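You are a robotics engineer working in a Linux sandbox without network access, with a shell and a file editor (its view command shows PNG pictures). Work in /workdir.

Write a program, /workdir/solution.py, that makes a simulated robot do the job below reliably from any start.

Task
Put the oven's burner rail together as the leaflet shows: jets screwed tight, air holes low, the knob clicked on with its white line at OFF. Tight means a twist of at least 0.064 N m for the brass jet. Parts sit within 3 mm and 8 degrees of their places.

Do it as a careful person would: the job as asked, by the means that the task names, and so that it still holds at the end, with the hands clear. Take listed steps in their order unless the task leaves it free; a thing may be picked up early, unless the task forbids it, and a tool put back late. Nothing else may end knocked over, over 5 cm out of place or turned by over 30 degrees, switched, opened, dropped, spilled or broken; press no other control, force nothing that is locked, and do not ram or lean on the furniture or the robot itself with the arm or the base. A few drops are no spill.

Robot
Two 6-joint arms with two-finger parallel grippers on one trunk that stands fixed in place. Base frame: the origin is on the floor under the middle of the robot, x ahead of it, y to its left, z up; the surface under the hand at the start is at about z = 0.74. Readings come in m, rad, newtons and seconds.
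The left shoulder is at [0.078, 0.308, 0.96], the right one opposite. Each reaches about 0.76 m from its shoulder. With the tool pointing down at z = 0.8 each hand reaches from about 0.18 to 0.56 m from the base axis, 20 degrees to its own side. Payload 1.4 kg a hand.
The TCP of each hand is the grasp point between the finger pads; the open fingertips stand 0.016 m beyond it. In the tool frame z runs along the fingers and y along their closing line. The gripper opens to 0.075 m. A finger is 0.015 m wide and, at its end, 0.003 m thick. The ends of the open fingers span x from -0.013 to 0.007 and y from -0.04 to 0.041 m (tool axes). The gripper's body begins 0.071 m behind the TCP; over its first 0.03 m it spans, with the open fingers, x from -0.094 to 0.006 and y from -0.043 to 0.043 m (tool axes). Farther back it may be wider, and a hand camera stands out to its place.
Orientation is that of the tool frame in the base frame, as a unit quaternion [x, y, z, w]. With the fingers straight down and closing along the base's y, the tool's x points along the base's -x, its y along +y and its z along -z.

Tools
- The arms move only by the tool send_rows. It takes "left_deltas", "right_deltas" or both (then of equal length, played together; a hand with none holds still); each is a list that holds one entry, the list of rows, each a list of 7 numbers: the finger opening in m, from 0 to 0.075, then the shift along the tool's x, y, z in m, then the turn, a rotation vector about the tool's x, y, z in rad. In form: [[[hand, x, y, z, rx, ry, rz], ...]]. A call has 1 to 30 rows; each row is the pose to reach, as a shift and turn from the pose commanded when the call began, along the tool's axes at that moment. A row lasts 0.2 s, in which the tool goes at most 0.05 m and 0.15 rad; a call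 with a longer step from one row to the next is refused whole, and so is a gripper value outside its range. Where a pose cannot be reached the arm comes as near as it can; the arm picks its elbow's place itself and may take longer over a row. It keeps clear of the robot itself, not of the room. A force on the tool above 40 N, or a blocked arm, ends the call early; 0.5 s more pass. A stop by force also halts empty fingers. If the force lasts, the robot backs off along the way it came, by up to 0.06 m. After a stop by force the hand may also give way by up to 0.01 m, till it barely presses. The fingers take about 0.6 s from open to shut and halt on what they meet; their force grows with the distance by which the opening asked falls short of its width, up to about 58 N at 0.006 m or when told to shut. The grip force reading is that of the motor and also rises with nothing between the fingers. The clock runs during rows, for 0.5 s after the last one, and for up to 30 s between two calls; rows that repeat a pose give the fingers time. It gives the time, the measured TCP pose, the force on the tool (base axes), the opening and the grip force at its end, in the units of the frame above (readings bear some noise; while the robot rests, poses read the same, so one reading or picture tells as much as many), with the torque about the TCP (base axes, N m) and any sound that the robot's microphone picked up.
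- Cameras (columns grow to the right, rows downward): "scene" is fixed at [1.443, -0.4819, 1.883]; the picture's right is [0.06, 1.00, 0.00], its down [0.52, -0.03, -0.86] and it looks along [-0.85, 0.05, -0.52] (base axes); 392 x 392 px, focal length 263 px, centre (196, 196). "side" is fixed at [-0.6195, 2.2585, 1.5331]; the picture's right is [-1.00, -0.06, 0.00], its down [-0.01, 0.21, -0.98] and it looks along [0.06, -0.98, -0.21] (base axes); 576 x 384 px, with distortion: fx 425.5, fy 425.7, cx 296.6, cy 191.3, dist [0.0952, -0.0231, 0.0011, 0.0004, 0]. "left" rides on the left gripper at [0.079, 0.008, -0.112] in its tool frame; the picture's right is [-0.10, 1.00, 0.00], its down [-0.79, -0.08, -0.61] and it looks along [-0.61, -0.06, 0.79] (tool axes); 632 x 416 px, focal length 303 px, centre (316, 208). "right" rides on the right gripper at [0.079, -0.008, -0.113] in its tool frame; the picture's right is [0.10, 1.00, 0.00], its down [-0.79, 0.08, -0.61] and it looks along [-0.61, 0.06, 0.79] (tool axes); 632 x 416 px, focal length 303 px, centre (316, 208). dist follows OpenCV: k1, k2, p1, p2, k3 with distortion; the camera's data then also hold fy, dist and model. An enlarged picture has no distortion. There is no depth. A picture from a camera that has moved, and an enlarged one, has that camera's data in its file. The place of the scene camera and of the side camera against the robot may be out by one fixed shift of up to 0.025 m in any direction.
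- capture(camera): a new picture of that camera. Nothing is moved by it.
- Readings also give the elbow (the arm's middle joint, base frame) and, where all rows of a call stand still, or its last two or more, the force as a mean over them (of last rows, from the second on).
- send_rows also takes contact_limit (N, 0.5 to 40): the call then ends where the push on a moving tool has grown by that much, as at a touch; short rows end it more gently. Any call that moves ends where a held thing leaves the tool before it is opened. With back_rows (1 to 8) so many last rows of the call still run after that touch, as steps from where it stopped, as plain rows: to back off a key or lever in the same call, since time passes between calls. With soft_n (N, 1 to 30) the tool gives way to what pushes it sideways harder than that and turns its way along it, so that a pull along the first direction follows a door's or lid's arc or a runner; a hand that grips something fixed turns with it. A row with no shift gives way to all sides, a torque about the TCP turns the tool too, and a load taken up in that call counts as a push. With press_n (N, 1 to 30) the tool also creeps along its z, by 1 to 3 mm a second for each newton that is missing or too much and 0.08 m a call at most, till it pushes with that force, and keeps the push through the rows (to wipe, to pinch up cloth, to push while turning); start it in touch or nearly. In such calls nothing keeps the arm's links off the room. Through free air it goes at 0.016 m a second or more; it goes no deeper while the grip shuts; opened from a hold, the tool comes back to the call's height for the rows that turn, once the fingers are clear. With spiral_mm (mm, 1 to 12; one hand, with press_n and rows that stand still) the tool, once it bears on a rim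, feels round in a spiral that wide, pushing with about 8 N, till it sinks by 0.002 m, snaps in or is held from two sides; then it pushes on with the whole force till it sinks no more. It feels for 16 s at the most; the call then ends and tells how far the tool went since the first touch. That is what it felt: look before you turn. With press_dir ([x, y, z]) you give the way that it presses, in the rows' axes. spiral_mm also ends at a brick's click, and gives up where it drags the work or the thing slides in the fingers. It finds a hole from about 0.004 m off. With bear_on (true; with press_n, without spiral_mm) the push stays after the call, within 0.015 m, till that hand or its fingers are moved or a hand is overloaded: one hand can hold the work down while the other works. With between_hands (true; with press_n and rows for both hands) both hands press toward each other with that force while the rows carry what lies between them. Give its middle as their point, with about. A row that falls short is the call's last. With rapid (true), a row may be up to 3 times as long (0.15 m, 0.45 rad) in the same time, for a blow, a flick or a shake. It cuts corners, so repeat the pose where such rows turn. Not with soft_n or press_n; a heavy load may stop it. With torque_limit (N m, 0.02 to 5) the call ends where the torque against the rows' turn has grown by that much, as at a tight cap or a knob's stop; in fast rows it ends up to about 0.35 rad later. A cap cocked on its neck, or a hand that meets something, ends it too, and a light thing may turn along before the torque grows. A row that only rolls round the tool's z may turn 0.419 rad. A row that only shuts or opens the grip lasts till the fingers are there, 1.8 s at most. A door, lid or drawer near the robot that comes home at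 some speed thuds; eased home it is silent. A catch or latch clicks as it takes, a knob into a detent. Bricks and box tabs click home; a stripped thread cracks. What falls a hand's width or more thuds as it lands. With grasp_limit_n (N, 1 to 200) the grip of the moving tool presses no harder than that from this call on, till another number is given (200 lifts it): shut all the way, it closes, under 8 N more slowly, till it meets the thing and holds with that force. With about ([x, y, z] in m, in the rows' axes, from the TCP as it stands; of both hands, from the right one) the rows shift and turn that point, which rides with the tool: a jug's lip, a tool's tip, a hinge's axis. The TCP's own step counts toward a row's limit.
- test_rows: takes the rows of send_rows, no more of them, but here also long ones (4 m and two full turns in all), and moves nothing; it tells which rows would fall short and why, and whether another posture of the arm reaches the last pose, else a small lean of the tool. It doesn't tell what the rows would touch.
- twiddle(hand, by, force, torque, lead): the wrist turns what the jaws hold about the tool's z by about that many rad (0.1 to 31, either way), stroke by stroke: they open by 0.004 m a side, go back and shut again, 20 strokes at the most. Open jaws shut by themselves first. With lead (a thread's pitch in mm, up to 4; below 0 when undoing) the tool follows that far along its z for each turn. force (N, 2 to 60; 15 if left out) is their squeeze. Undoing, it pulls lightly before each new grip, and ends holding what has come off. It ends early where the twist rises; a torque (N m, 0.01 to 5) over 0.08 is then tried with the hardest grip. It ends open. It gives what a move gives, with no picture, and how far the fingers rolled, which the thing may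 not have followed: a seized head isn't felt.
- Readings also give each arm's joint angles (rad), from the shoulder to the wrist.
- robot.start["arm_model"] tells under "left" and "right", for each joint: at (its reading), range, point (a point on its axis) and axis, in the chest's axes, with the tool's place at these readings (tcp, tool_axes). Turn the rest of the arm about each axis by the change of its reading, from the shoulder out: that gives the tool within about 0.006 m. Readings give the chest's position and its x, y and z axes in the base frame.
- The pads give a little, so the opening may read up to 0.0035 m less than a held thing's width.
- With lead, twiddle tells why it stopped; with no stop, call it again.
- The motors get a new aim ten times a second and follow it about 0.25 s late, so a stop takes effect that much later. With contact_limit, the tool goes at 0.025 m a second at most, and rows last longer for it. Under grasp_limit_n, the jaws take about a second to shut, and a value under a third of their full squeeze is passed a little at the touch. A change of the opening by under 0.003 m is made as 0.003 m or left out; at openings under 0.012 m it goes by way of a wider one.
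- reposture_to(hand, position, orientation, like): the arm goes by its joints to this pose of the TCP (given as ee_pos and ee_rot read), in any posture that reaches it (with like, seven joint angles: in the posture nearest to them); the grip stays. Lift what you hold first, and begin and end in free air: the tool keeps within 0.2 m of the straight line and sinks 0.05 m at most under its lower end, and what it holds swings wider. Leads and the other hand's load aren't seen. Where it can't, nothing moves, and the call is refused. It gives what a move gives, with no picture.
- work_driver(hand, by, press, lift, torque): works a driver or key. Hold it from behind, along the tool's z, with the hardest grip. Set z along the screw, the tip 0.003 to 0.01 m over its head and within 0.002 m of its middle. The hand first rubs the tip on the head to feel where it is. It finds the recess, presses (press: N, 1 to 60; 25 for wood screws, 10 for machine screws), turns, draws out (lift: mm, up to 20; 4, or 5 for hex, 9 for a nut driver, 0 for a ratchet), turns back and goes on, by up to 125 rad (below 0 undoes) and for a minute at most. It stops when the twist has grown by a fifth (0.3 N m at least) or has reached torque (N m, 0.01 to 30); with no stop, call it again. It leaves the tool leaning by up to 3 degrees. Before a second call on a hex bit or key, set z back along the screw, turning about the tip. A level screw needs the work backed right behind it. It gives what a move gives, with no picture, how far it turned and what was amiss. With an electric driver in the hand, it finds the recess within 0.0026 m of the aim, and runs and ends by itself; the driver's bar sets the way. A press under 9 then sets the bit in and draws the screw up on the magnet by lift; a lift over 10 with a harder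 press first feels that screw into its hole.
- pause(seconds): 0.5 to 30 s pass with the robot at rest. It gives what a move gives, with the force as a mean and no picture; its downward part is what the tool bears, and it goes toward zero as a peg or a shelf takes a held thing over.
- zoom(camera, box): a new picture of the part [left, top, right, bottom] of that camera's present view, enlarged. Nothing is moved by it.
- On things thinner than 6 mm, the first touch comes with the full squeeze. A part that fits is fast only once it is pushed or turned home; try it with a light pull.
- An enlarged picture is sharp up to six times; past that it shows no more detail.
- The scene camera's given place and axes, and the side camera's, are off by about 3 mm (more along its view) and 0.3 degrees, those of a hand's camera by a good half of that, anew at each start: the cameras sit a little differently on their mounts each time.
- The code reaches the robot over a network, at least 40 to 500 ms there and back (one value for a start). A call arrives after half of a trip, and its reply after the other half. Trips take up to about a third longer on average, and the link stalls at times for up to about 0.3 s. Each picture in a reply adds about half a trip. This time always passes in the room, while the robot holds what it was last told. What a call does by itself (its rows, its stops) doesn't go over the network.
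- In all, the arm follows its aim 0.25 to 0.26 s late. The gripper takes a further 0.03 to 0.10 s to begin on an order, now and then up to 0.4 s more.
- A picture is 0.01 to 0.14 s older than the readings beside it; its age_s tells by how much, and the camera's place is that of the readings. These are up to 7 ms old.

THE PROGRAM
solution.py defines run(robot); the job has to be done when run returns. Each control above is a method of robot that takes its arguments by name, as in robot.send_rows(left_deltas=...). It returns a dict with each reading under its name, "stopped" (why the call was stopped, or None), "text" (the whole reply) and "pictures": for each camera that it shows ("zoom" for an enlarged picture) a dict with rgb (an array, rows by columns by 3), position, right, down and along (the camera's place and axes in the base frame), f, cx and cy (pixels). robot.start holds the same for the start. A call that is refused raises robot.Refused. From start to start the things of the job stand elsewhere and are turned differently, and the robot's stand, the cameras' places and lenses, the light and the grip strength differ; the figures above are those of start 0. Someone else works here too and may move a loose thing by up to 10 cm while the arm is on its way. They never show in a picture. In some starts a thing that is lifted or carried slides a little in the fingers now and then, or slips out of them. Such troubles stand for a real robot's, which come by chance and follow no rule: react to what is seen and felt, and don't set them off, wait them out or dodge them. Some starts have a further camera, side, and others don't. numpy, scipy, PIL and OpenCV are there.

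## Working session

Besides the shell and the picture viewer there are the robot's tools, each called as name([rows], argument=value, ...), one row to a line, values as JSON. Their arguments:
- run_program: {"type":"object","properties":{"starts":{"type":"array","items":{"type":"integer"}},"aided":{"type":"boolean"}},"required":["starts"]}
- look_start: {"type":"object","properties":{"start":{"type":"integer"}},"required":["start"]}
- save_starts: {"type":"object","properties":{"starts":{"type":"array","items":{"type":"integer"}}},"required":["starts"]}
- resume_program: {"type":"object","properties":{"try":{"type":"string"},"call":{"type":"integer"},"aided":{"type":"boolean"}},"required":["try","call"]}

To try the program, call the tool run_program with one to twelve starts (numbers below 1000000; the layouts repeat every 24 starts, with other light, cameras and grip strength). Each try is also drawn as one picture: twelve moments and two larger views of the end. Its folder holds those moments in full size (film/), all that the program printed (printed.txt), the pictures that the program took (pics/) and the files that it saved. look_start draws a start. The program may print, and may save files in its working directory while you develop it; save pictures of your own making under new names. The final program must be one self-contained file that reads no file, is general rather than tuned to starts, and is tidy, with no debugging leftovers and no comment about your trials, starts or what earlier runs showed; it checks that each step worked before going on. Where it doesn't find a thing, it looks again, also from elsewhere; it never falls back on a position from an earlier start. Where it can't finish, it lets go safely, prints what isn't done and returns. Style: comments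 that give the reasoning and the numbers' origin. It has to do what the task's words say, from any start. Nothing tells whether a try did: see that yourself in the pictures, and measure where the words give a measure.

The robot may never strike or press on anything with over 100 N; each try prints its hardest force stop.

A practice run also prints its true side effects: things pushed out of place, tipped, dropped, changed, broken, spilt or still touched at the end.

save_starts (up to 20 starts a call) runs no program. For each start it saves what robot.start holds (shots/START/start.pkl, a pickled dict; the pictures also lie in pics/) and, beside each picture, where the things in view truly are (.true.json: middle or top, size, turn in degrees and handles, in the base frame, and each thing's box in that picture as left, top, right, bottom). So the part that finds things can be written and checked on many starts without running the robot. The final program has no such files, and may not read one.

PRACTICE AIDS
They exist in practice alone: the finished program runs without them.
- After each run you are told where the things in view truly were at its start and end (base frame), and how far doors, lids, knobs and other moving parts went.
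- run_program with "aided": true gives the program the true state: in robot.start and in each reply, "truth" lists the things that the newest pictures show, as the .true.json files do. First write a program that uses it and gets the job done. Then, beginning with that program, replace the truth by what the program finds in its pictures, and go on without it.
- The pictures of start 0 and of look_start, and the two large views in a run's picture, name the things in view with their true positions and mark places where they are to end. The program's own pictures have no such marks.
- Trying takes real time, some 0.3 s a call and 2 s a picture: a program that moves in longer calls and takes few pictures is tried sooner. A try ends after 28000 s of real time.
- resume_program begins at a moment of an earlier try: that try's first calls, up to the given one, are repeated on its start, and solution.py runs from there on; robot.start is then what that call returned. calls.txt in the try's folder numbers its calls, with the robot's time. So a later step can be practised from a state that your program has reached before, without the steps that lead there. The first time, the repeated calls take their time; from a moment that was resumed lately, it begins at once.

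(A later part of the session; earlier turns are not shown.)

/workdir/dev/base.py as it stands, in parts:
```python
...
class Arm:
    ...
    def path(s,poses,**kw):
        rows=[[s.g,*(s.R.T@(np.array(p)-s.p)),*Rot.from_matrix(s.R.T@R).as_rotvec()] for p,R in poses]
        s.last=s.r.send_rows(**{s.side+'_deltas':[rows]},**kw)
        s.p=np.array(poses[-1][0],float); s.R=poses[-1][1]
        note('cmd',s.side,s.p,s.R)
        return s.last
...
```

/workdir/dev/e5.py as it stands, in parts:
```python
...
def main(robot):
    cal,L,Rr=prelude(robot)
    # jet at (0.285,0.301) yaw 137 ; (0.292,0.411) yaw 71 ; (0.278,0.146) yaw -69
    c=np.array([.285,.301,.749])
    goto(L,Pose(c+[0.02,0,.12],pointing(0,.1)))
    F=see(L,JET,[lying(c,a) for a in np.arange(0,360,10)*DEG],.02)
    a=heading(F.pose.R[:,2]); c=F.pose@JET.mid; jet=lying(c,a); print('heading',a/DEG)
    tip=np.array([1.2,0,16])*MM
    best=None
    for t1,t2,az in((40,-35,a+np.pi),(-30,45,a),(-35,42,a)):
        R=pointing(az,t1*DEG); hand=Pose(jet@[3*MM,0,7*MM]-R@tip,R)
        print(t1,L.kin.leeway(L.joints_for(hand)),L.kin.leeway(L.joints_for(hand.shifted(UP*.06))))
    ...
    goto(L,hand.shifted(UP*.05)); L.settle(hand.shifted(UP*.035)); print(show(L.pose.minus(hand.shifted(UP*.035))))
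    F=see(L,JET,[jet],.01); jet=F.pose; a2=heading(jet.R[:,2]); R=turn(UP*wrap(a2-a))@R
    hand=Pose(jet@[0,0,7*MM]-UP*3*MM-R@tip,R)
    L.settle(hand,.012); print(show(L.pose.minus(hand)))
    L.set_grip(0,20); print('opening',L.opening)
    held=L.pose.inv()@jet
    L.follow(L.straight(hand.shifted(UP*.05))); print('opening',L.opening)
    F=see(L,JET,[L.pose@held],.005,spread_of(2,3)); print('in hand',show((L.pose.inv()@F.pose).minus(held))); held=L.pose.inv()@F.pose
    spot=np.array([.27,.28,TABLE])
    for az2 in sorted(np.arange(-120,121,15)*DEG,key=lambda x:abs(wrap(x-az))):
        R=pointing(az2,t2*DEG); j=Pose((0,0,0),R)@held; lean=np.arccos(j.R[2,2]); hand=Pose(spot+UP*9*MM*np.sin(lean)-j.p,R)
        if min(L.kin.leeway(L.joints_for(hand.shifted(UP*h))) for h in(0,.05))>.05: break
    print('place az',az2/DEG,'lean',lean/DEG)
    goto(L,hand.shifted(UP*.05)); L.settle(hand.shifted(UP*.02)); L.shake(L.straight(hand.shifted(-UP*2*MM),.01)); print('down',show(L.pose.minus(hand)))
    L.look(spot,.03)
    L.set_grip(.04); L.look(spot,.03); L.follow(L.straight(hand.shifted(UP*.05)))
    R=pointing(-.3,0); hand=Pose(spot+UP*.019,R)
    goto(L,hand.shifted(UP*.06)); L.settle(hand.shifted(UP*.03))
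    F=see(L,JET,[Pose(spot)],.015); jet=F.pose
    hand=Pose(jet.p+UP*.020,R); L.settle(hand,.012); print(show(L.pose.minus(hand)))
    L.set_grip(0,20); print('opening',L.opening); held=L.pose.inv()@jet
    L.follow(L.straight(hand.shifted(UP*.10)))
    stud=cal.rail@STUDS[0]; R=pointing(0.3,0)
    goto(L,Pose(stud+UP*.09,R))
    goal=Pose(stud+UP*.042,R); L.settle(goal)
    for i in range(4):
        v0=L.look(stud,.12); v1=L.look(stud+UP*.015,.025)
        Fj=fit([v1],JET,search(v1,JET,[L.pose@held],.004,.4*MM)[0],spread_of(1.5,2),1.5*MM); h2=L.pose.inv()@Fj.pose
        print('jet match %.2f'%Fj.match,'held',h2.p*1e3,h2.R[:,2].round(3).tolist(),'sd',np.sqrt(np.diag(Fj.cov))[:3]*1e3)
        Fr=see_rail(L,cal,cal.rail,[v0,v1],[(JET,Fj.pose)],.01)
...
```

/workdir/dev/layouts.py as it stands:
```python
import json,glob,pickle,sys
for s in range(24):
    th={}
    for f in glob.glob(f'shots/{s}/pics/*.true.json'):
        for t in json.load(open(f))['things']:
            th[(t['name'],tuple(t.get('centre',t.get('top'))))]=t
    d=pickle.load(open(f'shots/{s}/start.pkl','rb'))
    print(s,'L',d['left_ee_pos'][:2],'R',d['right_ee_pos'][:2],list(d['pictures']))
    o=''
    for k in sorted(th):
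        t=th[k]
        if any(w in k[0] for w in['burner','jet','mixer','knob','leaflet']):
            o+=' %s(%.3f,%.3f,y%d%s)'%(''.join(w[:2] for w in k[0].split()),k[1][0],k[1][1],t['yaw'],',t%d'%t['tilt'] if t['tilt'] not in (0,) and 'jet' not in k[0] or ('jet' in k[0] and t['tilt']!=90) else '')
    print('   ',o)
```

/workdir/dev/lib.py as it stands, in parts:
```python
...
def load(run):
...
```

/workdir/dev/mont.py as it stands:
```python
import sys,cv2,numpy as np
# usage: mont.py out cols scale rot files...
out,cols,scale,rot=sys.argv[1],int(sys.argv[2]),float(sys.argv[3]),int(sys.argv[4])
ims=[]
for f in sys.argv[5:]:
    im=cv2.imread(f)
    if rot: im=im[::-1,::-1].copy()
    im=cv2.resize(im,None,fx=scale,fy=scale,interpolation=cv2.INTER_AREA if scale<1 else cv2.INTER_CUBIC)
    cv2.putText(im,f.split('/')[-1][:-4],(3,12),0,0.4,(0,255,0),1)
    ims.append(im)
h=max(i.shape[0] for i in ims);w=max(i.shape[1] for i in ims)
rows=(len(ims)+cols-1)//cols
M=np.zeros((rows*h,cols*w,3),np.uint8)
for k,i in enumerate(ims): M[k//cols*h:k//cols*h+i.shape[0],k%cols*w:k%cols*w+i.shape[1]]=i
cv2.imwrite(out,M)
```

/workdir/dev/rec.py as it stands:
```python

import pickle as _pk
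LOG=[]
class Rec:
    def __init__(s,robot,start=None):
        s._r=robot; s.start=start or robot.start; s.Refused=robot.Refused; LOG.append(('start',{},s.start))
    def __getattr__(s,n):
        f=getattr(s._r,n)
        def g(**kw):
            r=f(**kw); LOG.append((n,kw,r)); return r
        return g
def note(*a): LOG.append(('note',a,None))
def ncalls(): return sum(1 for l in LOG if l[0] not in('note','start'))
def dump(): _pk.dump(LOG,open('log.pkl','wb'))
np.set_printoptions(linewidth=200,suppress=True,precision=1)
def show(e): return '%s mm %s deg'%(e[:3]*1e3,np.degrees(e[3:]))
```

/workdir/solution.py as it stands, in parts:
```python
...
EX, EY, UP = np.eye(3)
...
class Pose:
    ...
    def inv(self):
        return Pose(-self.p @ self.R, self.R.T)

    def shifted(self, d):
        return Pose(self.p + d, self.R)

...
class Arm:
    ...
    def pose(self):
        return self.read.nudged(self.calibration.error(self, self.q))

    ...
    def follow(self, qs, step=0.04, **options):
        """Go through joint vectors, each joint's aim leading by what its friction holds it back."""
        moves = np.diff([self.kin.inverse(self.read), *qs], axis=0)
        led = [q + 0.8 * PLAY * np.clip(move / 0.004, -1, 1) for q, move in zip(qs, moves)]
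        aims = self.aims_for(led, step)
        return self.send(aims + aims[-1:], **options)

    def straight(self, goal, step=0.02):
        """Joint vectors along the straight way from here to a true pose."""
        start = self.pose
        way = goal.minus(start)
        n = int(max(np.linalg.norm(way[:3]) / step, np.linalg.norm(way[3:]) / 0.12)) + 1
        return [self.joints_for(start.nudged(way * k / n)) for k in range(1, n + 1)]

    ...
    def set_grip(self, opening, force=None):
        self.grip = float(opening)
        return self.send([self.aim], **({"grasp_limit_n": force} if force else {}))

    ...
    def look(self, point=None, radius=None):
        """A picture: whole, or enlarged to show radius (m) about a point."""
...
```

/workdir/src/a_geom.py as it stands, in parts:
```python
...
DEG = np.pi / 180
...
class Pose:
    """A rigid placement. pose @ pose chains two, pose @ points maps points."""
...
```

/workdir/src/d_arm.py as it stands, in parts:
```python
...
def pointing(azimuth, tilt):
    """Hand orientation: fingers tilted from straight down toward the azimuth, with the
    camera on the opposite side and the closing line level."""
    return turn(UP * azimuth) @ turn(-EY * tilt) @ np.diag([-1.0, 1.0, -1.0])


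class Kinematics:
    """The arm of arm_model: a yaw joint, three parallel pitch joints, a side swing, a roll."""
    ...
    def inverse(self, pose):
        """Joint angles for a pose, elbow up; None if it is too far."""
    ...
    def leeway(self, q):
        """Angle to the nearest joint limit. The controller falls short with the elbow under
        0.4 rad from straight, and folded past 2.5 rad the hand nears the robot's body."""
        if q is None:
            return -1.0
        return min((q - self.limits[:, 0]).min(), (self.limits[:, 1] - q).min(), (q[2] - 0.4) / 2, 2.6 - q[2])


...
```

View /workdir/start0/pics/000_scene.png

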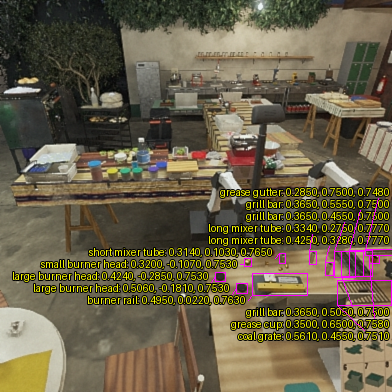

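```bash
cd /workdir && python3 dev/layouts.py; ls runs/011_start11 runs/011_start11/pics; cat runs/011_start11/printed.txt
```

```text
0 L [0.2879, 0.4268] R [0.3486, -0.1868] ['scene', 'right', 'left', 'side']
     brje(0.334,0.005,y71) brje(0.369,0.113,y5) brje(0.387,0.069,y-63) bura(0.495,0.022,y-95) labuhe(0.424,-0.285,y118) labuhe(0.506,-0.181,y-34) lomitu(0.334,0.275,y107) lomitu(0.425,0.328,y-103) shmitu(0.314,0.103,y172) smbuhe(0.320,-0.107,y-139)
1 L [0.3292, 0.2206] R [0.3176, -0.0947] ['scene', 'right', 'left', 'side']
     brje(0.339,0.146,y172) brje(0.391,0.174,y-94) brje(0.391,0.312,y-109) bura(0.536,0.100,y-88) gakn(0.391,0.106,y-103) labuhe(0.362,-0.050,y6) labuhe(0.502,-0.123,y69) le(0.745,0.096,y-94) lomitu(0.302,0.367,y57) lomitu(0.595,0.324,y-77) shmitu(0.411,0.258,y165) smbuhe(0.370,0.039,y-16)
2 L [0.2852, 0.2761] R [0.268, -0.0351] ['scene', 'right', 'left', 'side']
     brje(0.291,0.287,y46) brje(0.292,0.342,y-95) brje(0.357,0.393,y46) bura(0.517,0.227,y94) gakn(0.342,0.173,y-155) labuhe(0.290,0.089,y145) labuhe(0.358,-0.028,y-64) le(0.709,0.200,y-91) lomitu(0.299,0.429,y148) lomitu(0.396,0.255,y-140) shmitu(0.280,0.488,y53) smbuhe(0.482,0.006,y94)
3 L [0.2869, 0.1701] R [0.3082, -0.1254] ['scene', 'right', 'left', 'side']
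     brje(0.274,0.169,y150) brje(0.292,0.223,y-121) brje(0.309,0.058,y127) bura(0.490,0.123,y-91) gakn(0.381,0.071,y-152) labuhe(0.273,-0.064,y-46) labuhe(0.335,-0.164,y-58) le(0.683,0.209,y-94) lomitu(0.375,0.266,y24) lomitu(0.493,0.310,y11) shmitu(0.289,0.305,y70) smbuhe(0.372,0.171,y-41)
4 L [0.3222, 0.2283] R [0.2677, -0.0295] ['scene', 'right', 'left', 'side']
     brje(0.360,0.237,y-67) brje(0.444,0.305,y-96) brje(0.453,0.208,y3) bura(0.553,0.229,y-92) gakn(0.374,0.130,y-98) labuhe(0.460,-0.073,y-77) labuhe(0.596,0.022,y64) lomitu(0.383,0.444,y-75) lomitu(0.400,0.330,y-70) shmitu(0.458,0.404,y-165) smbuhe(0.361,0.035,y176)
5 L [0.297, 0.1518] R [0.3135, -0.1066] ['scene', 'right', 'left', 'side']
     brje(0.234,0.171,y-97) brje(0.300,0.211,y-157) brje(0.353,0.066,y78) bura(0.472,0.124,y-88) gakn(0.226,-0.093,y-75) labuhe(0.310,-0.149,y152) labuhe(0.490,-0.087,y90) le(0.666,0.178,y-91) lomitu(0.285,0.270,y107) lomitu(0.486,0.401,y-58) shmitu(0.353,0.346,y169) smbuhe(0.340,-0.066,y-19)
6 L [0.2652, 0.4569] R [0.3116, -0.1321] ['scene', 'right', 'left', 'side']
     brje(0.351,-0.005,y-97) brje(0.378,0.040,y-166) brje(0.433,-0.027,y-152) bura(0.553,0.085,y-91) gakn(0.329,-0.149,y129) labuhe(0.380,0.235,y-130) labuhe(0.454,-0.129,y150) lomitu(0.409,0.375,y156) lomitu(0.524,0.318,y119) shmitu(0.395,0.139,y-15) smbuhe(0.592,-0.161,y-30)
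7 L [0.3047, 0.2523] R [0.2689, -0.0242] ['scene', 'right', 'left', 'side']
     brje(0.443,0.402,y-122) brje(0.490,0.498,y-119) brje(0.503,0.180,y-59) bura(0.625,0.267,y-91) gakn(0.385,0.099,y-92) labuhe(0.473,0.097,y18) labuhe(0.594,-0.018,y87) lomitu(0.399,0.240,y11) lomitu(0.500,0.278,y152) shmitu(0.395,0.470,y-46) smbuhe(0.407,-0.011,y119)
8 L [0.2401, 0.4865] R [0.3131, -0.1101] ['scene', 'right', 'left', 'side']
     brje(0.254,0.230,y-132) brje(0.377,0.207,y109) brje(0.379,0.304,y94) bura(0.501,0.158,y-97) gakn(0.384,-0.033,y-59) labuhe(0.333,0.137,y121) labuhe(0.498,-0.091,y-141) lomitu(0.346,0.546,y156) lomitu(0.385,0.475,y-72) shmitu(0.312,0.214,y29) smbuhe(0.379,-0.131,y56)
9 L [0.2877, 0.4217] R [0.3124, -0.2411] ['scene', 'right', 'left', 'side']
     brje(0.297,-0.018,y-121) brje(0.297,0.210,y66) brje(0.314,0.121,y124) bura(0.465,0.111,y-67) gakn(0.367,-0.091,y6) labuhe(0.296,-0.139,y109) labuhe(0.433,-0.230,y-16) lomitu(0.424,0.383,y-174) lomitu(0.543,0.336,y-19) shmitu(0.318,0.283,y14) smbuhe(0.340,-0.237,y52)
10 L [0.345, 0.1897] R [0.2658, -0.0659] ['scene', 'right', 'left', 'side']
     brje(0.419,0.144,y-92) brje(0.422,0.266,y-119) brje(0.424,0.218,y-157) bura(0.530,0.130,y-90) gakn(0.392,0.069,y165) labuhe(0.356,-0.100,y54) labuhe(0.424,-0.202,y-108) le(0.764,0.120,y-91) lomitu(0.319,0.340,y-18) lomitu(0.629,0.135,y60) shmitu(0.376,0.349,y109) smbuhe(0.353,0.154,y132)
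11 L [0.2993, 0.2603] R [0.3203, -0.09] ['scene', 'right', 'left', 'side']
     brje(0.278,0.146,y-69) brje(0.285,0.301,y137) brje(0.292,0.411,y71) bura(0.429,0.154,y-88) gakn(0.308,0.094,y-80) labuhe(0.258,0.023,y173) labuhe(0.416,-0.074,y-104) le(0.667,0.202,y-90) lomitu(0.290,0.354,y4) lomitu(0.535,0.191,y-39) shmitu(0.279,0.194,y-139) smbuhe(0.275,-0.088,y-24)
12 L [0.2791, 0.1855] R [0.2667, -0.0594] ['scene', 'right', 'left', 'side']
     brje(0.303,0.330,y110) brje(0.346,0.208,y-151) brje(0.347,0.095,y89) bura(0.491,0.230,y-94) gakn(0.273,0.117,y12) labuhe(0.311,-0.008,y-93) labuhe(0.509,-0.154,y4) lomitu(0.297,0.396,y50) lomitu(0.401,0.489,y-141) shmitu(0.330,0.151,y77) smbuhe(0.385,-0.095,y31)
13 L [0.3489, 0.186] R [0.3195, -0.0906] ['scene', 'right', 'left', 'side']
     brje(0.325,0.209,y58) brje(0.406,0.328,y-1) brje(0.420,0.238,y-169) bura(0.561,0.132,y-85) gakn(0.353,0.141,y-176) labuhe(0.414,-0.053,y-10) labuhe(0.498,-0.112,y1) le(0.759,0.180,y-90) lomitu(0.375,0.458,y-14) lomitu(0.514,0.392,y-172) shmitu(0.360,0.267,y45) smbuhe(0.386,0.078,y-116)
14 L [0.2789, 0.1826] R [0.2695, -0.0322] ['scene', 'right', 'left', 'side']
     brje(0.302,0.242,y-7) brje(0.347,0.393,y-2) brje(0.349,0.226,y-136) bura(0.450,0.215,y-91) gakn(0.247,0.137,y-61) labuhe(0.279,-0.063,y-166) labuhe(0.484,-0.061,y62) le(0.651,0.200,y-88) lomitu(0.225,0.279,y-70) lomitu(0.397,0.456,y-22) shmitu(0.340,0.141,y-93) smbuhe(0.317,-0.156,y19)
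15 L [0.2751, 0.4407] R [0.2774, -0.1852] ['scene', 'right', 'left', 'side']
     brje(0.424,0.073,y89) brje(0.448,-0.006,y-151) brje(0.506,0.261,y56) bura(0.562,0.027,y-84) gakn(0.342,-0.108,y-37) labuhe(0.351,-0.003,y-143) labuhe(0.431,-0.128,y-15) lomitu(0.307,0.118,y69) lomitu(0.354,0.263,y-16) shmitu(0.452,0.406,y-29) smbuhe(0.593,-0.198,y78)
16 L [0.2295, 0.5016] R [0.2679, -0.0511] ['scene', 'right', 'left', 'side']
     brje(0.406,0.246,y179) brje(0.440,0.459,y66) brje(0.471,0.214,y18) bura(0.598,0.145,y-91) gakn(0.427,0.066,y-156) labuhe(0.423,-0.071,y120) labuhe(0.633,-0.064,y96) lomitu(0.536,0.427,y-12) lomitu(0.598,0.354,y175) shmitu(0.481,0.379,y78) smbuhe(0.486,0.287,y-84)
17 L [0.3095, 0.2483] R [0.2868, -0.4206] ['scene', 'right', 'left', 'side']
     brje(0.415,0.216,y-130) brje(0.472,0.229,y9) brje(0.489,0.024,y-120,t0) bura(0.609,0.179,y-98) gakn(0.490,0.142,y174) labuhe(0.453,-0.046,y-54) labuhe(0.598,-0.075,y38) lomitu(0.443,0.506,y94) lomitu(0.683,0.426,y93) shmitu(0.558,0.396,y-96) smbuhe(0.377,0.090,y155)
18 L [0.3106, 0.1146] R [0.3189, -0.231] ['scene', 'right', 'left', 'side']
     brje(0.276,0.047,y-39) brje(0.290,0.170,y-40) brje(0.383,-0.034,y-59) bura(0.501,0.023,y-96) gakn(0.308,-0.024,y66) labuhe(0.302,-0.200,y-172) labuhe(0.369,0.088,y104) le(0.708,0.075,y-91) lomitu(0.355,0.337,y144) lomitu(0.367,0.266,y160) shmitu(0.333,0.158,y-8) smbuhe(0.378,-0.299,y170)
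19 L [0.1835, 0.5264] R [0.2682, -0.0257] ['scene', 'right', 'left', 'side']
     brje(0.340,0.251,y126) brje(0.383,0.197,y175) brje(0.426,0.279,y52) bura(0.540,0.251,y-82) gakn(0.349,0.152,y83) labuhe(0.330,0.333,y162) labuhe(0.580,-0.025,y113) lomitu(0.401,0.507,y33) lomitu(0.426,0.457,y158) shmitu(0.583,0.462,y56) smbuhe(0.388,0.066,y69)
20 L [0.3622, 0.2961] R [0.2698, -0.025] ['scene', 'right', 'left', 'side']
     brje(0.409,0.361,y-82) brje(0.428,0.218,y78) brje(0.475,0.374,y-120) bura(0.544,0.191,y-100) gakn(0.402,0.164,y159) labuhe(0.383,0.078,y-161) labuhe(0.463,-0.026,y-131) le(0.764,0.151,y-91) lomitu(0.311,0.154,y64) lomitu(0.527,0.453,y28) shmitu(0.344,0.309,y-25) smbuhe(0.325,-0.070,y80)
21 L [0.2989, 0.1459] R [0.3066, -0.1255] ['scene', 'right', 'left', 'side']
     brje(0.366,0.159,y-154) brje(0.401,0.081,y-39) brje(0.502,0.256,y92) bura(0.507,0.074,y95) gakn(0.292,-0.023,y47) labuhe(0.308,0.062,y140) labuhe(0.369,-0.081,y116) le(0.710,0.113,y-89) lomitu(0.311,0.290,y-19) lomitu(0.404,0.341,y128) shmitu(0.333,0.341,y87) smbuhe(0.572,-0.146,y61)
22 L [0.2856, 0.1713] R [0.253, -0.0948] ['scene', 'right', 'left', 'side']
     brje(0.350,0.136,y169) brje(0.399,0.176,y100) brje(0.446,0.162,y20) bura(0.549,0.167,y-87) gakn(0.418,0.077,y-172) labuhe(0.422,-0.021,y158) labuhe(0.571,-0.085,y50) lomitu(0.378,0.473,y163) lomitu(0.434,0.220,y-95) shmitu(0.405,0.338,y57) smbuhe(0.381,-0.138,y-119)
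23 L [0.3513, 0.2272] R [0.2669, -0.0577] ['scene', 'right', 'left', 'side']
     brje(0.304,0.240,y-20) brje(0.338,0.330,y-139) brje(0.349,0.282,y150) bura(0.488,0.224,y-73) gakn(0.304,0.105,y-3) labuhe(0.296,0.019,y-82) labuhe(0.521,-0.021,y7) le(0.713,0.203,y-91) lomitu(0.276,0.352,y40) lomitu(0.580,0.436,y61) shmitu(0.380,0.492,y-130) smbuhe(0.303,-0.071,y-146)
runs/011_start11:
calls.txt
film
film.png
log.pkl
pics
printed.txt
solution.py

runs/011_start11/pics:
000_left.json
000_left.png
000_right.json
000_right.png
000_scene.json
000_scene.png
000_side.json
000_side.png
003_left.json
003_left.png
006_left.json
006_left.png
008_left.json
008_left.png
011_zoom.json
011_zoom.png
rail match 0.80 n 301 off [1.6 3.1 1.1] mm [ 1.  -0.5  0.1] deg sd [0.2 0.1 0.4]
rail match 0.79 n 224 off [-2.3  2.2 -1.5] mm [-0.4  1.3  0.5] deg sd [0.4 0.5 0.5]
rail match 0.87 n 324 off [-3.   2.  -2.1] mm [ 0.1  0.9 -0.3] deg sd [0.1 0.1 0.3]
brass jet match 0.72 [282.9 300.6 749.5] axis [-0.74, 0.67, 0.01]
heading 138.03297901611063
40 -0.2874201974133257 -0.19398575910167093
-30 -0.29423032997522114 -0.24732650053567795
-35 -0.29506804673583176 -0.269296118148318
Traceback (most recent call last):
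  File "solution.py", line 618, in run
    try: main(robot)
         ~~~~^^^^^^^
  File "solution.py", line 633, in main
    t1,t2,az,R=best
    ^^^^^^^^^^
TypeError: cannot unpack non-iterable NoneType object
```

```bash
cd /workdir && cat > dev/k1.py <<'E'
import pickle,glob
for f in sorted(glob.glob('/workdir/src/[a-d]_*.py')): exec(compile(open(f).read(),f,'exec'))
np.set_printoptions(linewidth=200,suppress=True,precision=2)
st=pickle.load(open('shots/11/start.pkl','rb'))
K={s:Kinematics(st,s) for s in('left','right')}
print(K['left'].limits, K['left'].at)
for c,a in(((.278,.146),-69),((.292,.411),71),((.285,.301),137)):
    a*=DEG
    for t1,az in((40,a+np.pi),(-30,a),(-35,a),(30,a+np.pi),(-20,a)):
        R=pointing(az,t1*DEG)
        print(c,t1,[round(min(K[s].leeway(K[s].inverse(Pose(np.r_[c,.755+h],R))) for h in(0,.06)),2) for s in K])
E
python3 dev/k1.py
```

```text
[[-2.58  3.02]
 [-1.54  2.06]
 [ 0.03  3.05]
 [-1.54  1.54]
 [ 0.03  3.11]
 [-2.06  2.06]] [0.14 0.05 1.71 1.38 1.58 0.14]
(0.278, 0.146) 40 [np.float64(-0.71), np.float64(0.59)]
(0.278, 0.146) -30 [np.float64(0.34), np.float64(-0.12)]
(0.278, 0.146) -35 [np.float64(0.25), np.float64(-0.12)]
(0.278, 0.146) 30 [np.float64(-0.63), np.float64(0.5)]
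(0.278, 0.146) -20 [np.float64(0.52), np.float64(-0.12)]
(0.292, 0.411) 40 [np.float64(-0.58), -1.0]
(0.292, 0.411) -30 [np.float64(0.43), -1.0]
(0.292, 0.411) -35 [np.float64(0.35), -1.0]
(0.292, 0.411) 30 [np.float64(-0.47), -1.0]
(0.292, 0.411) -20 [np.float64(0.59), -1.0]
(0.285, 0.301) 40 [np.float64(-0.27), -1.0]
(0.285, 0.301) -30 [np.float64(-0.28), -1.0]
(0.285, 0.301) -35 [np.float64(-0.28), -1.0]
(0.285, 0.301) 30 [np.float64(-0.18), -1.0]
(0.285, 0.301) -20 [np.float64(-0.24), -1.0]
```

```bash
cd /workdir && sed -i 's/c=np.array(\[.285,.301,.749\])/c=np.array([.292,.411,.749])/; s/spot=np.array(\[.27,.28,TABLE\])/spot=np.array([.36,.40,TABLE])/' dev/e5.py && cat src/[a-d]_*.py dev/rec.py dev/e5.py > solution.py
```

```text
(no output)
```

run_program(starts=[11], aided=true)

```text
start 11: the program crashed; ended at 87 s after 43 calls; force stops 0; side effects: none; picture: runs/012_start11/film.png
truly, at the start (base frame, m): burner rail middle [0.429, 0.154, 0.763], turned -88.0 degrees; long mixer tube middle [0.29, 0.354, 0.777], turned 4.0 degrees; large burner head middle [0.258, 0.023, 0.753], turned 173.0 degrees; short mixer tube middle [0.279, 0.194, 0.765], turned -139.0 degrees; small burner head middle [0.275, -0.088, 0.753], turned -24.0 degrees; long mixer tube middle [0.535, 0.191, 0.777], turned -39.0 degrees; large burner head middle [0.416, -0.074, 0.753], turned -104.0 degrees; brass jet middle [0.292, 0.411, 0.749], turned 71.0 degrees; brass jet middle [0.285, 0.301, 0.749], turned 137.0 degrees; brass jet middle [0.278, 0.146, 0.749], turned -69.0 degrees; gas knob middle [0.308, 0.094, 0.753], turned -80.0 degrees; leaflet middle [0.667, 0.202, 0.873], turned -90.0 degrees; grill bar middle [0.315, 0.605, 0.75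], turned -90.0 degrees
truly, at the end (base frame, m): burner rail middle [0.429, 0.154, 0.763], turned -88.0 degrees; long mixer tube middle [0.29, 0.354, 0.777], turned 1.0 degrees; large burner head middle [0.258, 0.023, 0.753], turned 173.0 degrees; short mixer tube middle [0.279, 0.194, 0.765], turned -139.0 degrees; small burner head middle [0.275, -0.088, 0.753], turned -24.0 degrees; long mixer tube middle [0.535, 0.191, 0.777], turned -39.0 degrees; large burner head middle [0.416, -0.074, 0.753], turned -104.0 degrees; brass jet middle [0.371, 0.4, 0.749], turned 166.0 degrees; brass jet middle [0.285, 0.301, 0.749], turned 137.0 degrees; brass jet middle [0.278, 0.146, 0.749], turned -69.0 degrees; gas knob middle [0.308, 0.094, 0.753], turned -80.0 degrees; leaflet middle [0.667, 0.202, 0.873], turned -90.0 degrees; coal grate middle [0.511, 0.605, 0.751], turned -90.0 degrees; grill bar middle [0.315, 0.605, 0.75], turned -90.0 degrees; grill bar middle [0.315, 0.655, 0.75], turned -90.0 degrees
rail match 0.80 n 301 off [1.6 3.1 1.1] mm [ 1.  -0.5  0.1] deg sd [0.2 0.1 0.4]
rail match 0.81 n 226 off [-1.8  1.9 -1.3] mm [-0.4  1.2  0.4] deg sd [0.4 0.5 0.5]
rail match 0.87 n 327 off [ 1.  -0.1  0.1] mm [-0.1  0.3 -0.3] deg sd [0.1 0.1 0.3]
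brass jet match 0.77 [291.2 409.1 751.1] axis [0.33, 0.94, 0.01]
heading 70.43869917242435
40 -0.5602319453533955 -0.5602290098956426
-30 0.5692127032567154 0.3989904380183833
-35 0.4739169928739049 0.31677392067881427
[-3.  -2.3 -0.6] mm [-0.3  0.5 -0. ] deg
brass jet match 0.81 [290.4 407.  751. ] axis [0.33, 0.94, -0.0]
[-0.3  0.1 -0.4] mm [ 0.   0.1 -0. ] deg
opening 0.017
opening 0.017
brass jet match 0.76 [294.4 412.  800.6] axis [0.32, 0.95, 0.0]
in hand [ 0.3  0.9 -0.4] mm [ 0.   0.7 -0. ] deg
place az 75.0 lean 15.72670461118531
down [4.1 5.7 5.3] mm [ 2.1 -1.  -0.2] deg
brass jet match 0.73 [365.  405.  752.1] axis [-0.0, -0.0, 1.0]
[1.3 0.3 0.8] mm [-0.1 -0.2 -0. ] deg
opening 0.017
jet match 0.24 held [ 6.5  1.  21.2] [0.004, -0.002, -1.0] sd [0.5 0.2 1.1]
rail match 0.89 n 516 off [-1.4  0.   0.8] mm [-0.1  0.4  0. ] deg sd [0.1 0.1 0.2]
off [ 6.6  0.5 -1.8] tilt [-0.4  0.1  0. ]
jet match 0.07 held [-4.1 -5.1 20.5] [-0.006, -0.003, -1.0] sd [0.9 0.7 1.3]
rail match 0.91 n 597 off [-1.6  0.9  0.6] mm [-0.1  0.5  0.1] deg sd [0.1 0.1 0.2]
off [-11.9   4.1  -2.8] tilt [-0.  -0.2  0. ]
jet match 0.34 held [ 5.6  1.5 21. ] [0.015, -0.02, -1.0] sd [0.5 0.2 1.1]
rail match 0.89 n 487 off [-1.8  0.2  0.7] mm [-0.3  0.   0. ] deg sd [0.1 0.1 0.2]
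off [12.5 -4.2  0.1] tilt [-1.5 -0.3  0. ]
jet match 0.25 held [ 4.3  2.1 20.7] [-0.002, 0.011, -1.0] sd [0.5 0.2 1.1]
rail match 0.90 n 561 off [-1.4 -0.1  0.9] mm [-0.1  0.3  0. ] deg sd [0.1 0.1 0.2]
off [-2.8 -0.7 -3.2] tilt [ 0.8  0.8 -0. ]
CALL 43
Traceback (most recent call last):
  File "solution.py", line 618, in run
    try: main(robot)
         ~~~~^^^^^^^
  File "solution.py", line 672, in main
    _pk.dump((cal,L.aim,L.grip,h2,Fr.pose,off,robot.start),open('state.pkl','wb'))
    ~~~~~~~~^^^^^^^^^^^^^^^^^^^^^^^^^^^^^^^^^^^^^^^^^^^^^^^^^^^^^^^^^^^^^^^^^^^^^^
_pickle.PicklingError: Can't pickle <class '<run_path>.Calibration'>: import of module '<run_path>' failed
```

```bash
cd /workdir && ls runs/012_start11/pics/*.png && python3 dev/mont.py /tmp/m1.png 3 0.7 1 $(ls runs/012_start11/pics/0[1-3]*.png | head -12)
```

```text
runs/012_start11/pics/000_left.png
runs/012_start11/pics/000_right.png
runs/012_start11/pics/000_scene.png
runs/012_start11/pics/000_side.png
runs/012_start11/pics/003_left.png
runs/012_start11/pics/006_left.png
runs/012_start11/pics/008_left.png
runs/012_start11/pics/011_zoom.png
runs/012_start11/pics/016_zoom.png
runs/012_start11/pics/021_zoom.png
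runs/012_start11/pics/027_zoom.png
runs/012_start11/pics/029_zoom.png
runs/012_start11/pics/034_zoom.png
runs/012_start11/pics/042_zoom.png
runs/012_start11/pics/043_zoom.png
runs/012_start11/pics/046_zoom.png
runs/012_start11/pics/047_zoom.png
runs/012_start11/pics/050_zoom.png
runs/012_start11/pics/051_zoom.png
runs/012_start11/pics/053_zoom.png
runs/012_start11/pics/055_zoom.png
```

View /tmp/m1.png

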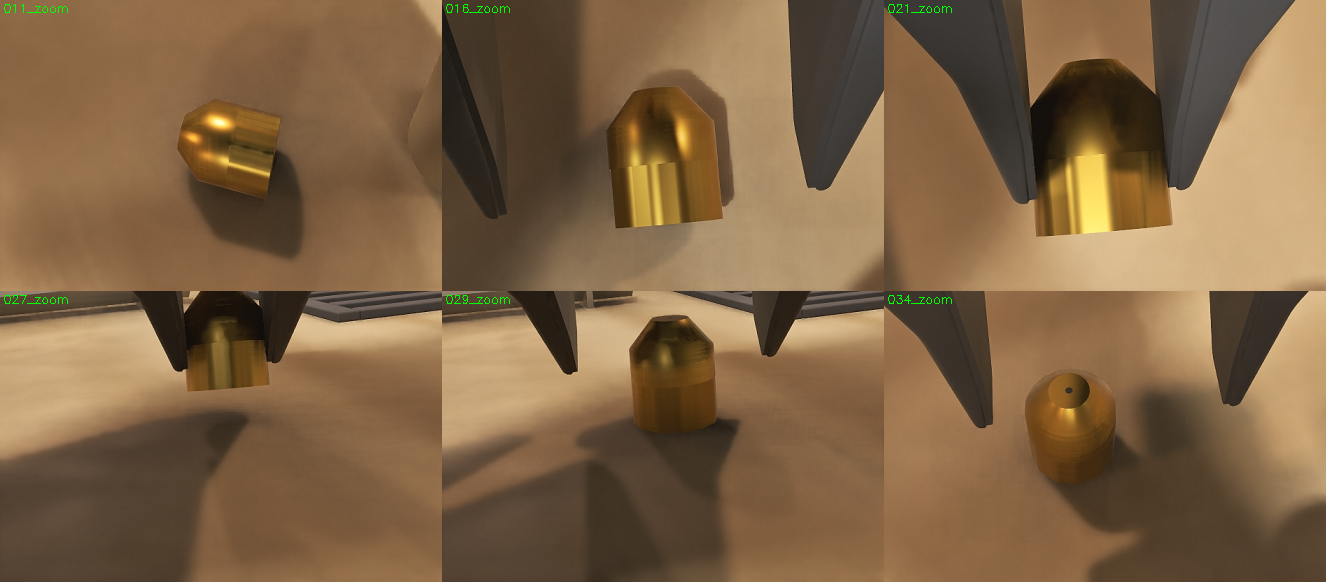

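```bash
cd /workdir && python3 dev/mont.py /tmp/m1.png 2 0.8 1 $(ls runs/012_start11/pics/04[2-7]*.png | head -12); cat runs/012_start11/calls.txt | cut -c1-200 | sed -n 18,45p
```

```text
18 35.0 s send_rows
19 38.9 s send_rows
20 43.1 s send_rows
21 43.4 s zoom
22 45.3 s send_rows
23 45.6 s zoom
24 47.4 s send_rows
25 51.4 s send_rows
26 55.2 s send_rows
27 55.5 s zoom
28 59.9 s send_rows
29 62.6 s send_rows
30 64.7 s send_rows
31 66.7 s send_rows
32 71.0 s send_rows
33 71.3 s zoom
34 71.8 s zoom
35 75.9 s send_rows
36 76.2 s zoom
37 76.7 s zoom
38 80.7 s send_rows
39 81.0 s zoom
40 81.5 s zoom
41 85.5 s send_rows
42 85.8 s zoom
43 86.3 s zoom
```

View /tmp/m1.png

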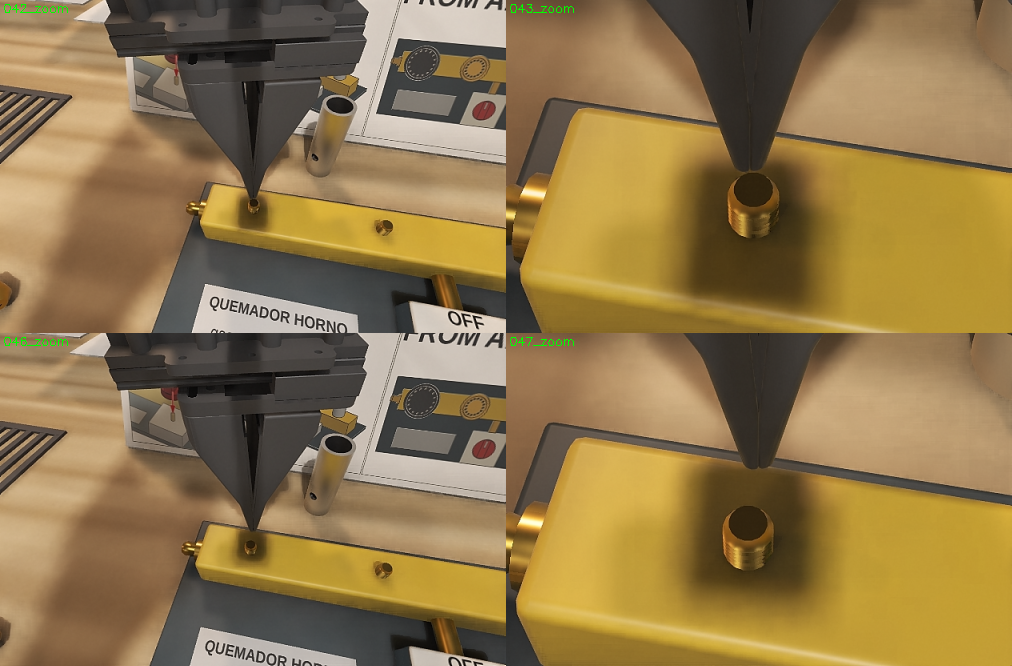

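View /workdir/runs/012_start11/film.png

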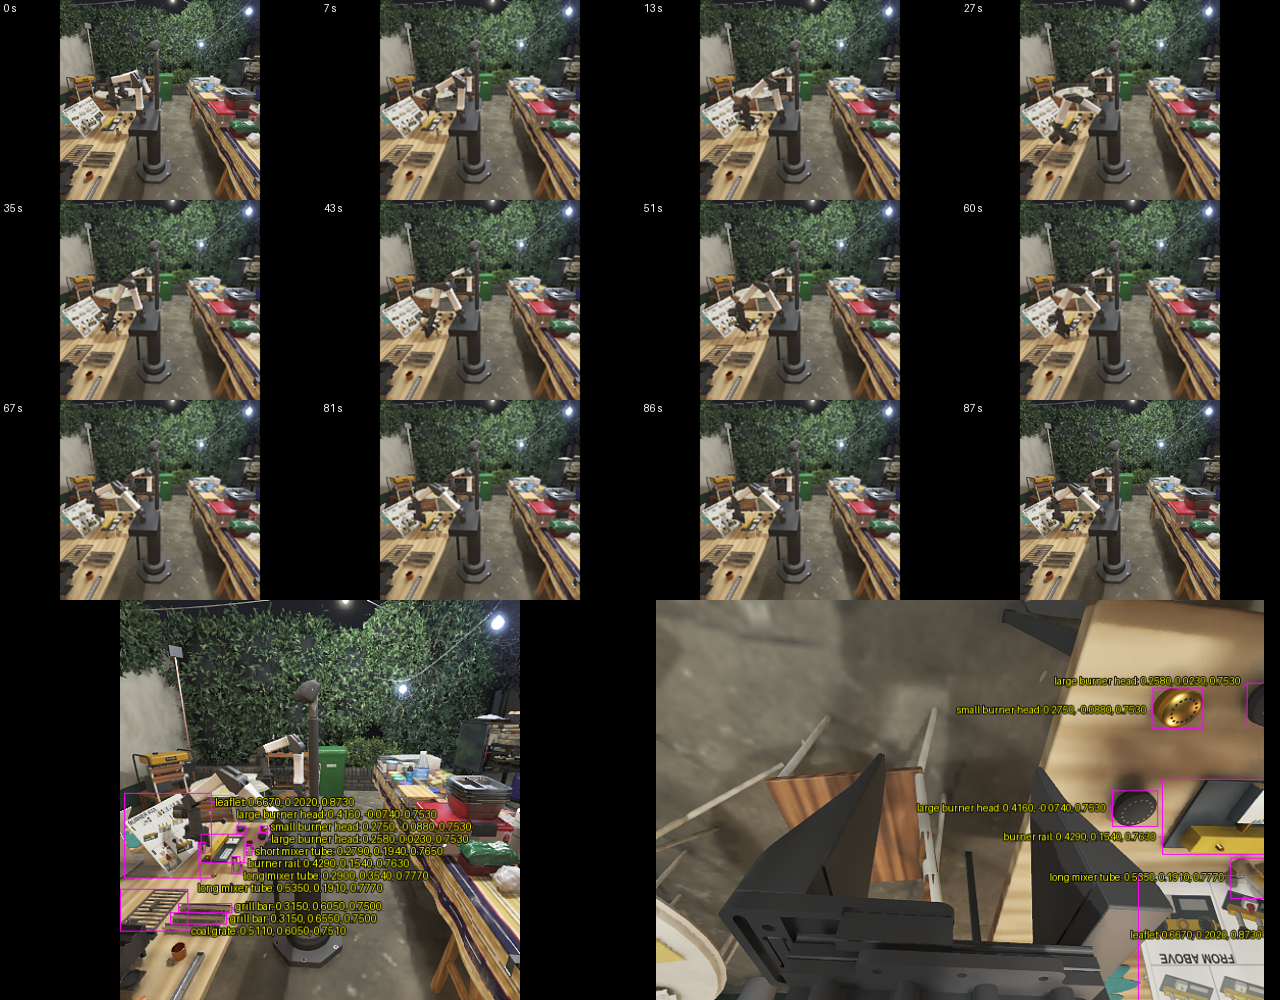

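```bash
cd /workdir && cat > dev/rep.py <<'E'
import pickle,sys,numpy as np
L=[l for l in pickle.load(open(sys.argv[1]+'/log.pkl','rb')) if l[0] not in('note','start')]
a,b=int(sys.argv[2]),int(sys.argv[3])
for i in range(a,min(b,len(L))+1):
    k,kw,r=L[i-1]
    if k in('zoom','capture'): print(i,k); continue
    s=kw.get('hand') or ('left' if 'left_deltas' in kw else 'right')
    o={x:v for x,v in kw.items() if 'deltas' not in x}
    if s+'_deltas' in kw: o['n']=len(kw[s+'_deltas'][0]); o['g']=round(kw[s+'_deltas'][0][-1][0],4)
    print(i,k,s,o,'t',r.get('time'),np.round(np.array(r[s+'_ee_pos'])*1e3,1).tolist(),'F',r[s+'_contact_force'],'T',r[s+'_torque'],'op',r[s+'_opening'],r[s+'_gripper_force'],r['stopped'],[l for l in r['text'].split('\n') if l and not l.startswith(('left_','right_','chest','time'))])
E
python3 dev/rep.py runs/012_start11 12 32
```

```text
12 send_rows left {'n': 13, 'g': 0.04} t 22.1 [287.8, 414.7, 794.5] F [-0.4, -0.3, -0.9] T [-0.02, 0.01, 0.02] op 0.04 0.0 None ["left joints allow a turn about the tool's z of: [2.618, -1.571]"]
13 zoom
14 send_rows left {'n': 17, 'g': 0.04} t 26.8 [289.7, 415.1, 761.6] F [-0.3, 0.0, -0.5] T [0.01, 0.01, -0.02] op 0.04 0.0 None ["left joints allow a turn about the tool's z of: [2.618, -1.571]"]
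15 send_rows left {'grasp_limit_n': 20, 'n': 1, 'g': 0.0} t 29.6 [289.9, 415.0, 761.7] F [-0.9, -0.6, -0.8] T [-0.03, 0.0, 0.02] op 0.017 16.8 None ["left joints allow a turn about the tool's z of: [2.618, -1.571]"]
16 send_rows left {'n': 4, 'g': 0.0} t 31.3 [294.5, 419.5, 811.0] F [1.6, 0.6, -2.9] T [0.05, -0.06, 0.03] op 0.017 16.7 None ["left joints allow a turn about the tool's z of: [2.618, -1.571]"]
17 zoom
18 send_rows left {'n': 12, 'g': 0.0} t 35.0 [357.2, 398.9, 811.4] F [6.0, 0.6, -2.5] T [-0.09, 0.14, -0.02] op 0.017 16.9 None ["left joints allow a turn about the tool's z of: [3.491, -0.873]"]
19 send_rows left {'n': 15, 'g': 0.0} t 38.9 [362.0, 399.4, 784.1] F [0.3, -0.4, 0.8] T [0.01, 0.0, 0.01] op 0.017 16.8 None ["left joints allow a turn about the tool's z of: [3.491, -0.873]"]
20 send_rows left {'n': 17, 'g': 0.0} t 43.1 [362.5, 402.9, 767.5] F [0.2, -0.2, 3.6] T [-0.2, 0.3, 0.03] op 0.017 16.3 None ["left joints allow a turn about the tool's z of: [3.491, -0.873]"]
21 zoom
22 send_rows left {'n': 1, 'g': 0.04} t 45.3 [362.9, 402.7, 767.9] F [-0.6, -0.2, 0.3] T [-0.01, -0.04, 0.01] op 0.04 0.1 None ["left joints allow a turn about the tool's z of: [3.491, -0.873]"]
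23 zoom
24 send_rows left {'n': 4, 'g': 0.04} t 47.4 [359.8, 398.7, 814.2] F [0.5, 0.0, -4.2] T [0.09, -0.03, 0.0] op 0.04 0.2 None ["left joints allow a turn about the tool's z of: [3.491, -0.873]"]
25 send_rows left {'n': 16, 'g': 0.04} t 51.4 [356.6, 403.3, 820.7] F [-5.2, -2.2, 1.2] T [0.08, -0.04, 0.05] op 0.04 0.1 None ["left joints allow a turn about the tool's z of: [1.571, -2.793]"]
26 send_rows left {'n': 15, 'g': 0.04} t 55.2 [355.1, 403.3, 789.0] F [-0.6, -0.8, -0.1] T [-0.01, -0.03, 0.03] op 0.04 0.0 None ["left joints allow a turn about the tool's z of: [1.571, -2.793]"]
27 zoom
28 send_rows left {'n': 17, 'g': 0.04} t 59.9 [364.8, 408.7, 764.0] F [2.7, -0.9, -0.7] T [0.01, -0.02, -0.02] op 0.04 0.1 None ["left joints allow a turn about the tool's z of: [1.396, -2.793]"]
29 send_rows left {'grasp_limit_n': 20, 'n': 1, 'g': 0.0} t 62.6 [364.7, 408.7, 764.0] F [2.0, 0.9, -0.1] T [-0.03, 0.05, 0.0] op 0.017 16.8 None ["left joints allow a turn about the tool's z of: [1.396, -2.793]"]
30 send_rows left {'n': 6, 'g': 0.0} t 64.7 [365.5, 408.2, 867.4] F [0.1, -0.1, -2.9] T [0.0, -0.06, 0.03] op 0.0 6.4 stopped in row 6 (left hand): the held thing left the tool; the commanded pose is now the measured one ["left joints allow a turn about the tool's z of: [1.571, -2.793]", 'stopped in row 6 (left hand): the held thing left the tool; the commanded pose is now the measured one']
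31 send_rows left {'n': 6, 'g': 0.0} t 66.7 [458.2, 237.9, 870.7] F [-9.2, 0.9, -0.5] T [-0.08, -0.03, -0.05] op 0.0 6.9 None ["left joints allow a turn about the tool's z of: [2.618, -1.571]"]
32 send_rows left {'n': 17, 'g': 0.0} t 71.0 [456.6, 239.6, 818.4] F [1.9, 0.7, -0.4] T [0.01, 0.04, -0.03] op 0.0 6.9 None ["left joints allow a turn about the tool's z of: [2.618, -1.571]"]
```

```bash
cd /workdir && cat > dev/rec.py <<'E'

import pickle as _pk, os as _os
LOG=[]
class Rec:
    """logs all calls; with /workdir/replay.txt ('run N') the first N calls are answered from that run's log"""
    def __init__(s,robot):
        s._r=robot; s.start=robot.start; s.Refused=robot.Refused; s.old=[]
        if 'arm_model' not in robot.start or _os.path.exists('/workdir/replay.txt'):
            run,n=open('/workdir/replay.txt').read().split()
            L=_pk.load(open('/workdir/runs/'+run+'/log.pkl','rb')); s.start=L[0][2]
            s.old=[l for l in L if l[0] not in('note','start')][:int(n)]
        LOG.append(('start',{},s.start))
    def __getattr__(s,n):
        f=getattr(s._r,n)
        def g(**kw):
            if s.old:
                k,kw0,r=s.old.pop(0); assert k==n,('replay differs',ncalls(),k,n); kw=kw0
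                if not s.old: print('--- live from call',ncalls()+1)
            else: r=f(**kw)
            LOG.append((n,kw,r)); return r
        return g
def note(*a): LOG.append(('note',a,None))
def ncalls(): return sum(1 for l in LOG if l[0] not in('note','start'))
def dump(): _pk.dump(LOG,open('log.pkl','wb'))
np.set_printoptions(linewidth=200,suppress=True,precision=1)
def show(e): return '%s mm %s deg'%(e[:3]*1e3,np.degrees(e[3:]))
E
python3 - <<'E'
s=open('/workdir/dev/e5.py').read()
s=s.replace("""    _pk.dump((cal,L.aim,L.grip,h2,Fr.pose,off,robot.start),open('state.pkl','wb'))\n""","")
s=s.replace("""L.set_grip(0,20); print('opening',L.opening); held=L.pose.inv()@jet
    L.follow(L.straight(hand.shifted(UP*.10)))""","""L.set_grip(0,40); print('opening',L.opening); held=L.pose.inv()@jet; L.look(spot,.03)
    L.follow(L.straight(hand.shifted(UP*.10))); assert L.opening>.01""")
open('/workdir/dev/e5.py','w').write(s)
E
echo "012_start11 28" > replay.txt; cat src/[a-d]_*.py dev/rec.py dev/e5.py > solution.py
```

```text
(no output)
```

resume_program(try="012_start11", call=28, aided=true)

```text
start 11: the program crashed; ended at 66 s after 3 calls; force stops 0; side effects: none; picture: runs/013_start11/film.png
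truly, at the start (base frame, m): burner rail middle [0.429, 0.154, 0.763], turned -88.0 degrees; long mixer tube middle [0.29, 0.354, 0.777], turned 4.0 degrees; large burner head middle [0.258, 0.023, 0.753], turned 173.0 degrees; short mixer tube middle [0.279, 0.194, 0.765], turned -139.0 degrees; small burner head middle [0.275, -0.088, 0.753], turned -24.0 degrees; long mixer tube middle [0.535, 0.191, 0.777], turned -39.0 degrees; large burner head middle [0.416, -0.074, 0.753], turned -104.0 degrees; brass jet middle [0.292, 0.411, 0.749], turned 71.0 degrees; brass jet middle [0.285, 0.301, 0.749], turned 137.0 degrees; brass jet middle [0.278, 0.146, 0.749], turned -69.0 degrees; gas knob middle [0.308, 0.094, 0.753], turned -80.0 degrees; leaflet middle [0.667, 0.202, 0.873], turned -90.0 degrees; grill bar middle [0.315, 0.605, 0.75], turned -90.0 degrees
truly, at the end (base frame, m): burner rail middle [0.429, 0.154, 0.763], turned -88.0 degrees; long mixer tube middle [0.29, 0.354, 0.777], turned 1.0 degrees; large burner head middle [0.258, 0.023, 0.753], turned 173.0 degrees; short mixer tube middle [0.279, 0.194, 0.765], turned -139.0 degrees; small burner head middle [0.275, -0.088, 0.753], turned -24.0 degrees; long mixer tube middle [0.535, 0.191, 0.777], turned -39.0 degrees; large burner head middle [0.416, -0.074, 0.753], turned -104.0 degrees; brass jet middle [0.374, 0.411, 0.751], turned -118.0 degrees; brass jet middle [0.285, 0.301, 0.749], turned 137.0 degrees; brass jet middle [0.278, 0.146, 0.749], turned -69.0 degrees; gas knob middle [0.308, 0.094, 0.753], turned -80.0 degrees; grill bar middle [0.315, 0.605, 0.75], turned -90.0 degrees; coal grate middle [0.511, 0.605, 0.751], turned -90.0 degrees; grill bar middle [0.315, 0.655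, 0.75], turned -90.0 degrees; grill bar middle [0.315, 0.705, 0.75], turned -90.0 degrees; leaflet middle [0.667, 0.202, 0.873], turned -90.0 degrees
rail match 0.80 n 301 off [1.6 3.1 1.1] mm [ 1.  -0.5  0.1] deg sd [0.2 0.1 0.4]
rail match 0.81 n 226 off [-1.8  1.9 -1.3] mm [-0.4  1.2  0.4] deg sd [0.4 0.5 0.5]
rail match 0.87 n 327 off [ 1.  -0.1  0.1] mm [-0.1  0.3 -0.3] deg sd [0.1 0.1 0.3]
brass jet match 0.77 [291.2 409.1 751.1] axis [0.33, 0.94, 0.01]
heading 70.43869917242435
40 -0.5602319453533955 -0.5602290098956426
-30 0.5692127032567154 0.3989904380183833
-35 0.4739169928739049 0.31677392067881427
[-3.  -2.3 -0.6] mm [-0.3  0.5 -0. ] deg
brass jet match 0.81 [290.4 407.  751. ] axis [0.33, 0.94, -0.0]
[-0.3  0.1 -0.4] mm [ 0.   0.1 -0. ] deg
opening 0.017
opening 0.017
brass jet match 0.76 [294.4 412.  800.6] axis [0.32, 0.95, 0.0]
in hand [ 0.3  0.9 -0.4] mm [ 0.   0.7 -0. ] deg
place az 75.0 lean 15.72670461118531
down [4.1 5.7 5.3] mm [ 2.1 -1.  -0.2] deg
brass jet match 0.73 [365.  405.  752.1] axis [-0.0, -0.0, 1.0]
--- live from call 28
[1.3 0.3 0.8] mm [-0.1 -0.2 -0. ] deg
opening 0.0167
Traceback (most recent call last):
  File "solution.py", line 628, in run
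    try: main(robot)
         ~~~~^^^^^^^
  File "solution.py", line 668, in main
    L.follow(L.straight(hand.shifted(UP*.10))); assert L.opening>.01
                                                       ^^^^^^^^^^^^^
AssertionError
```

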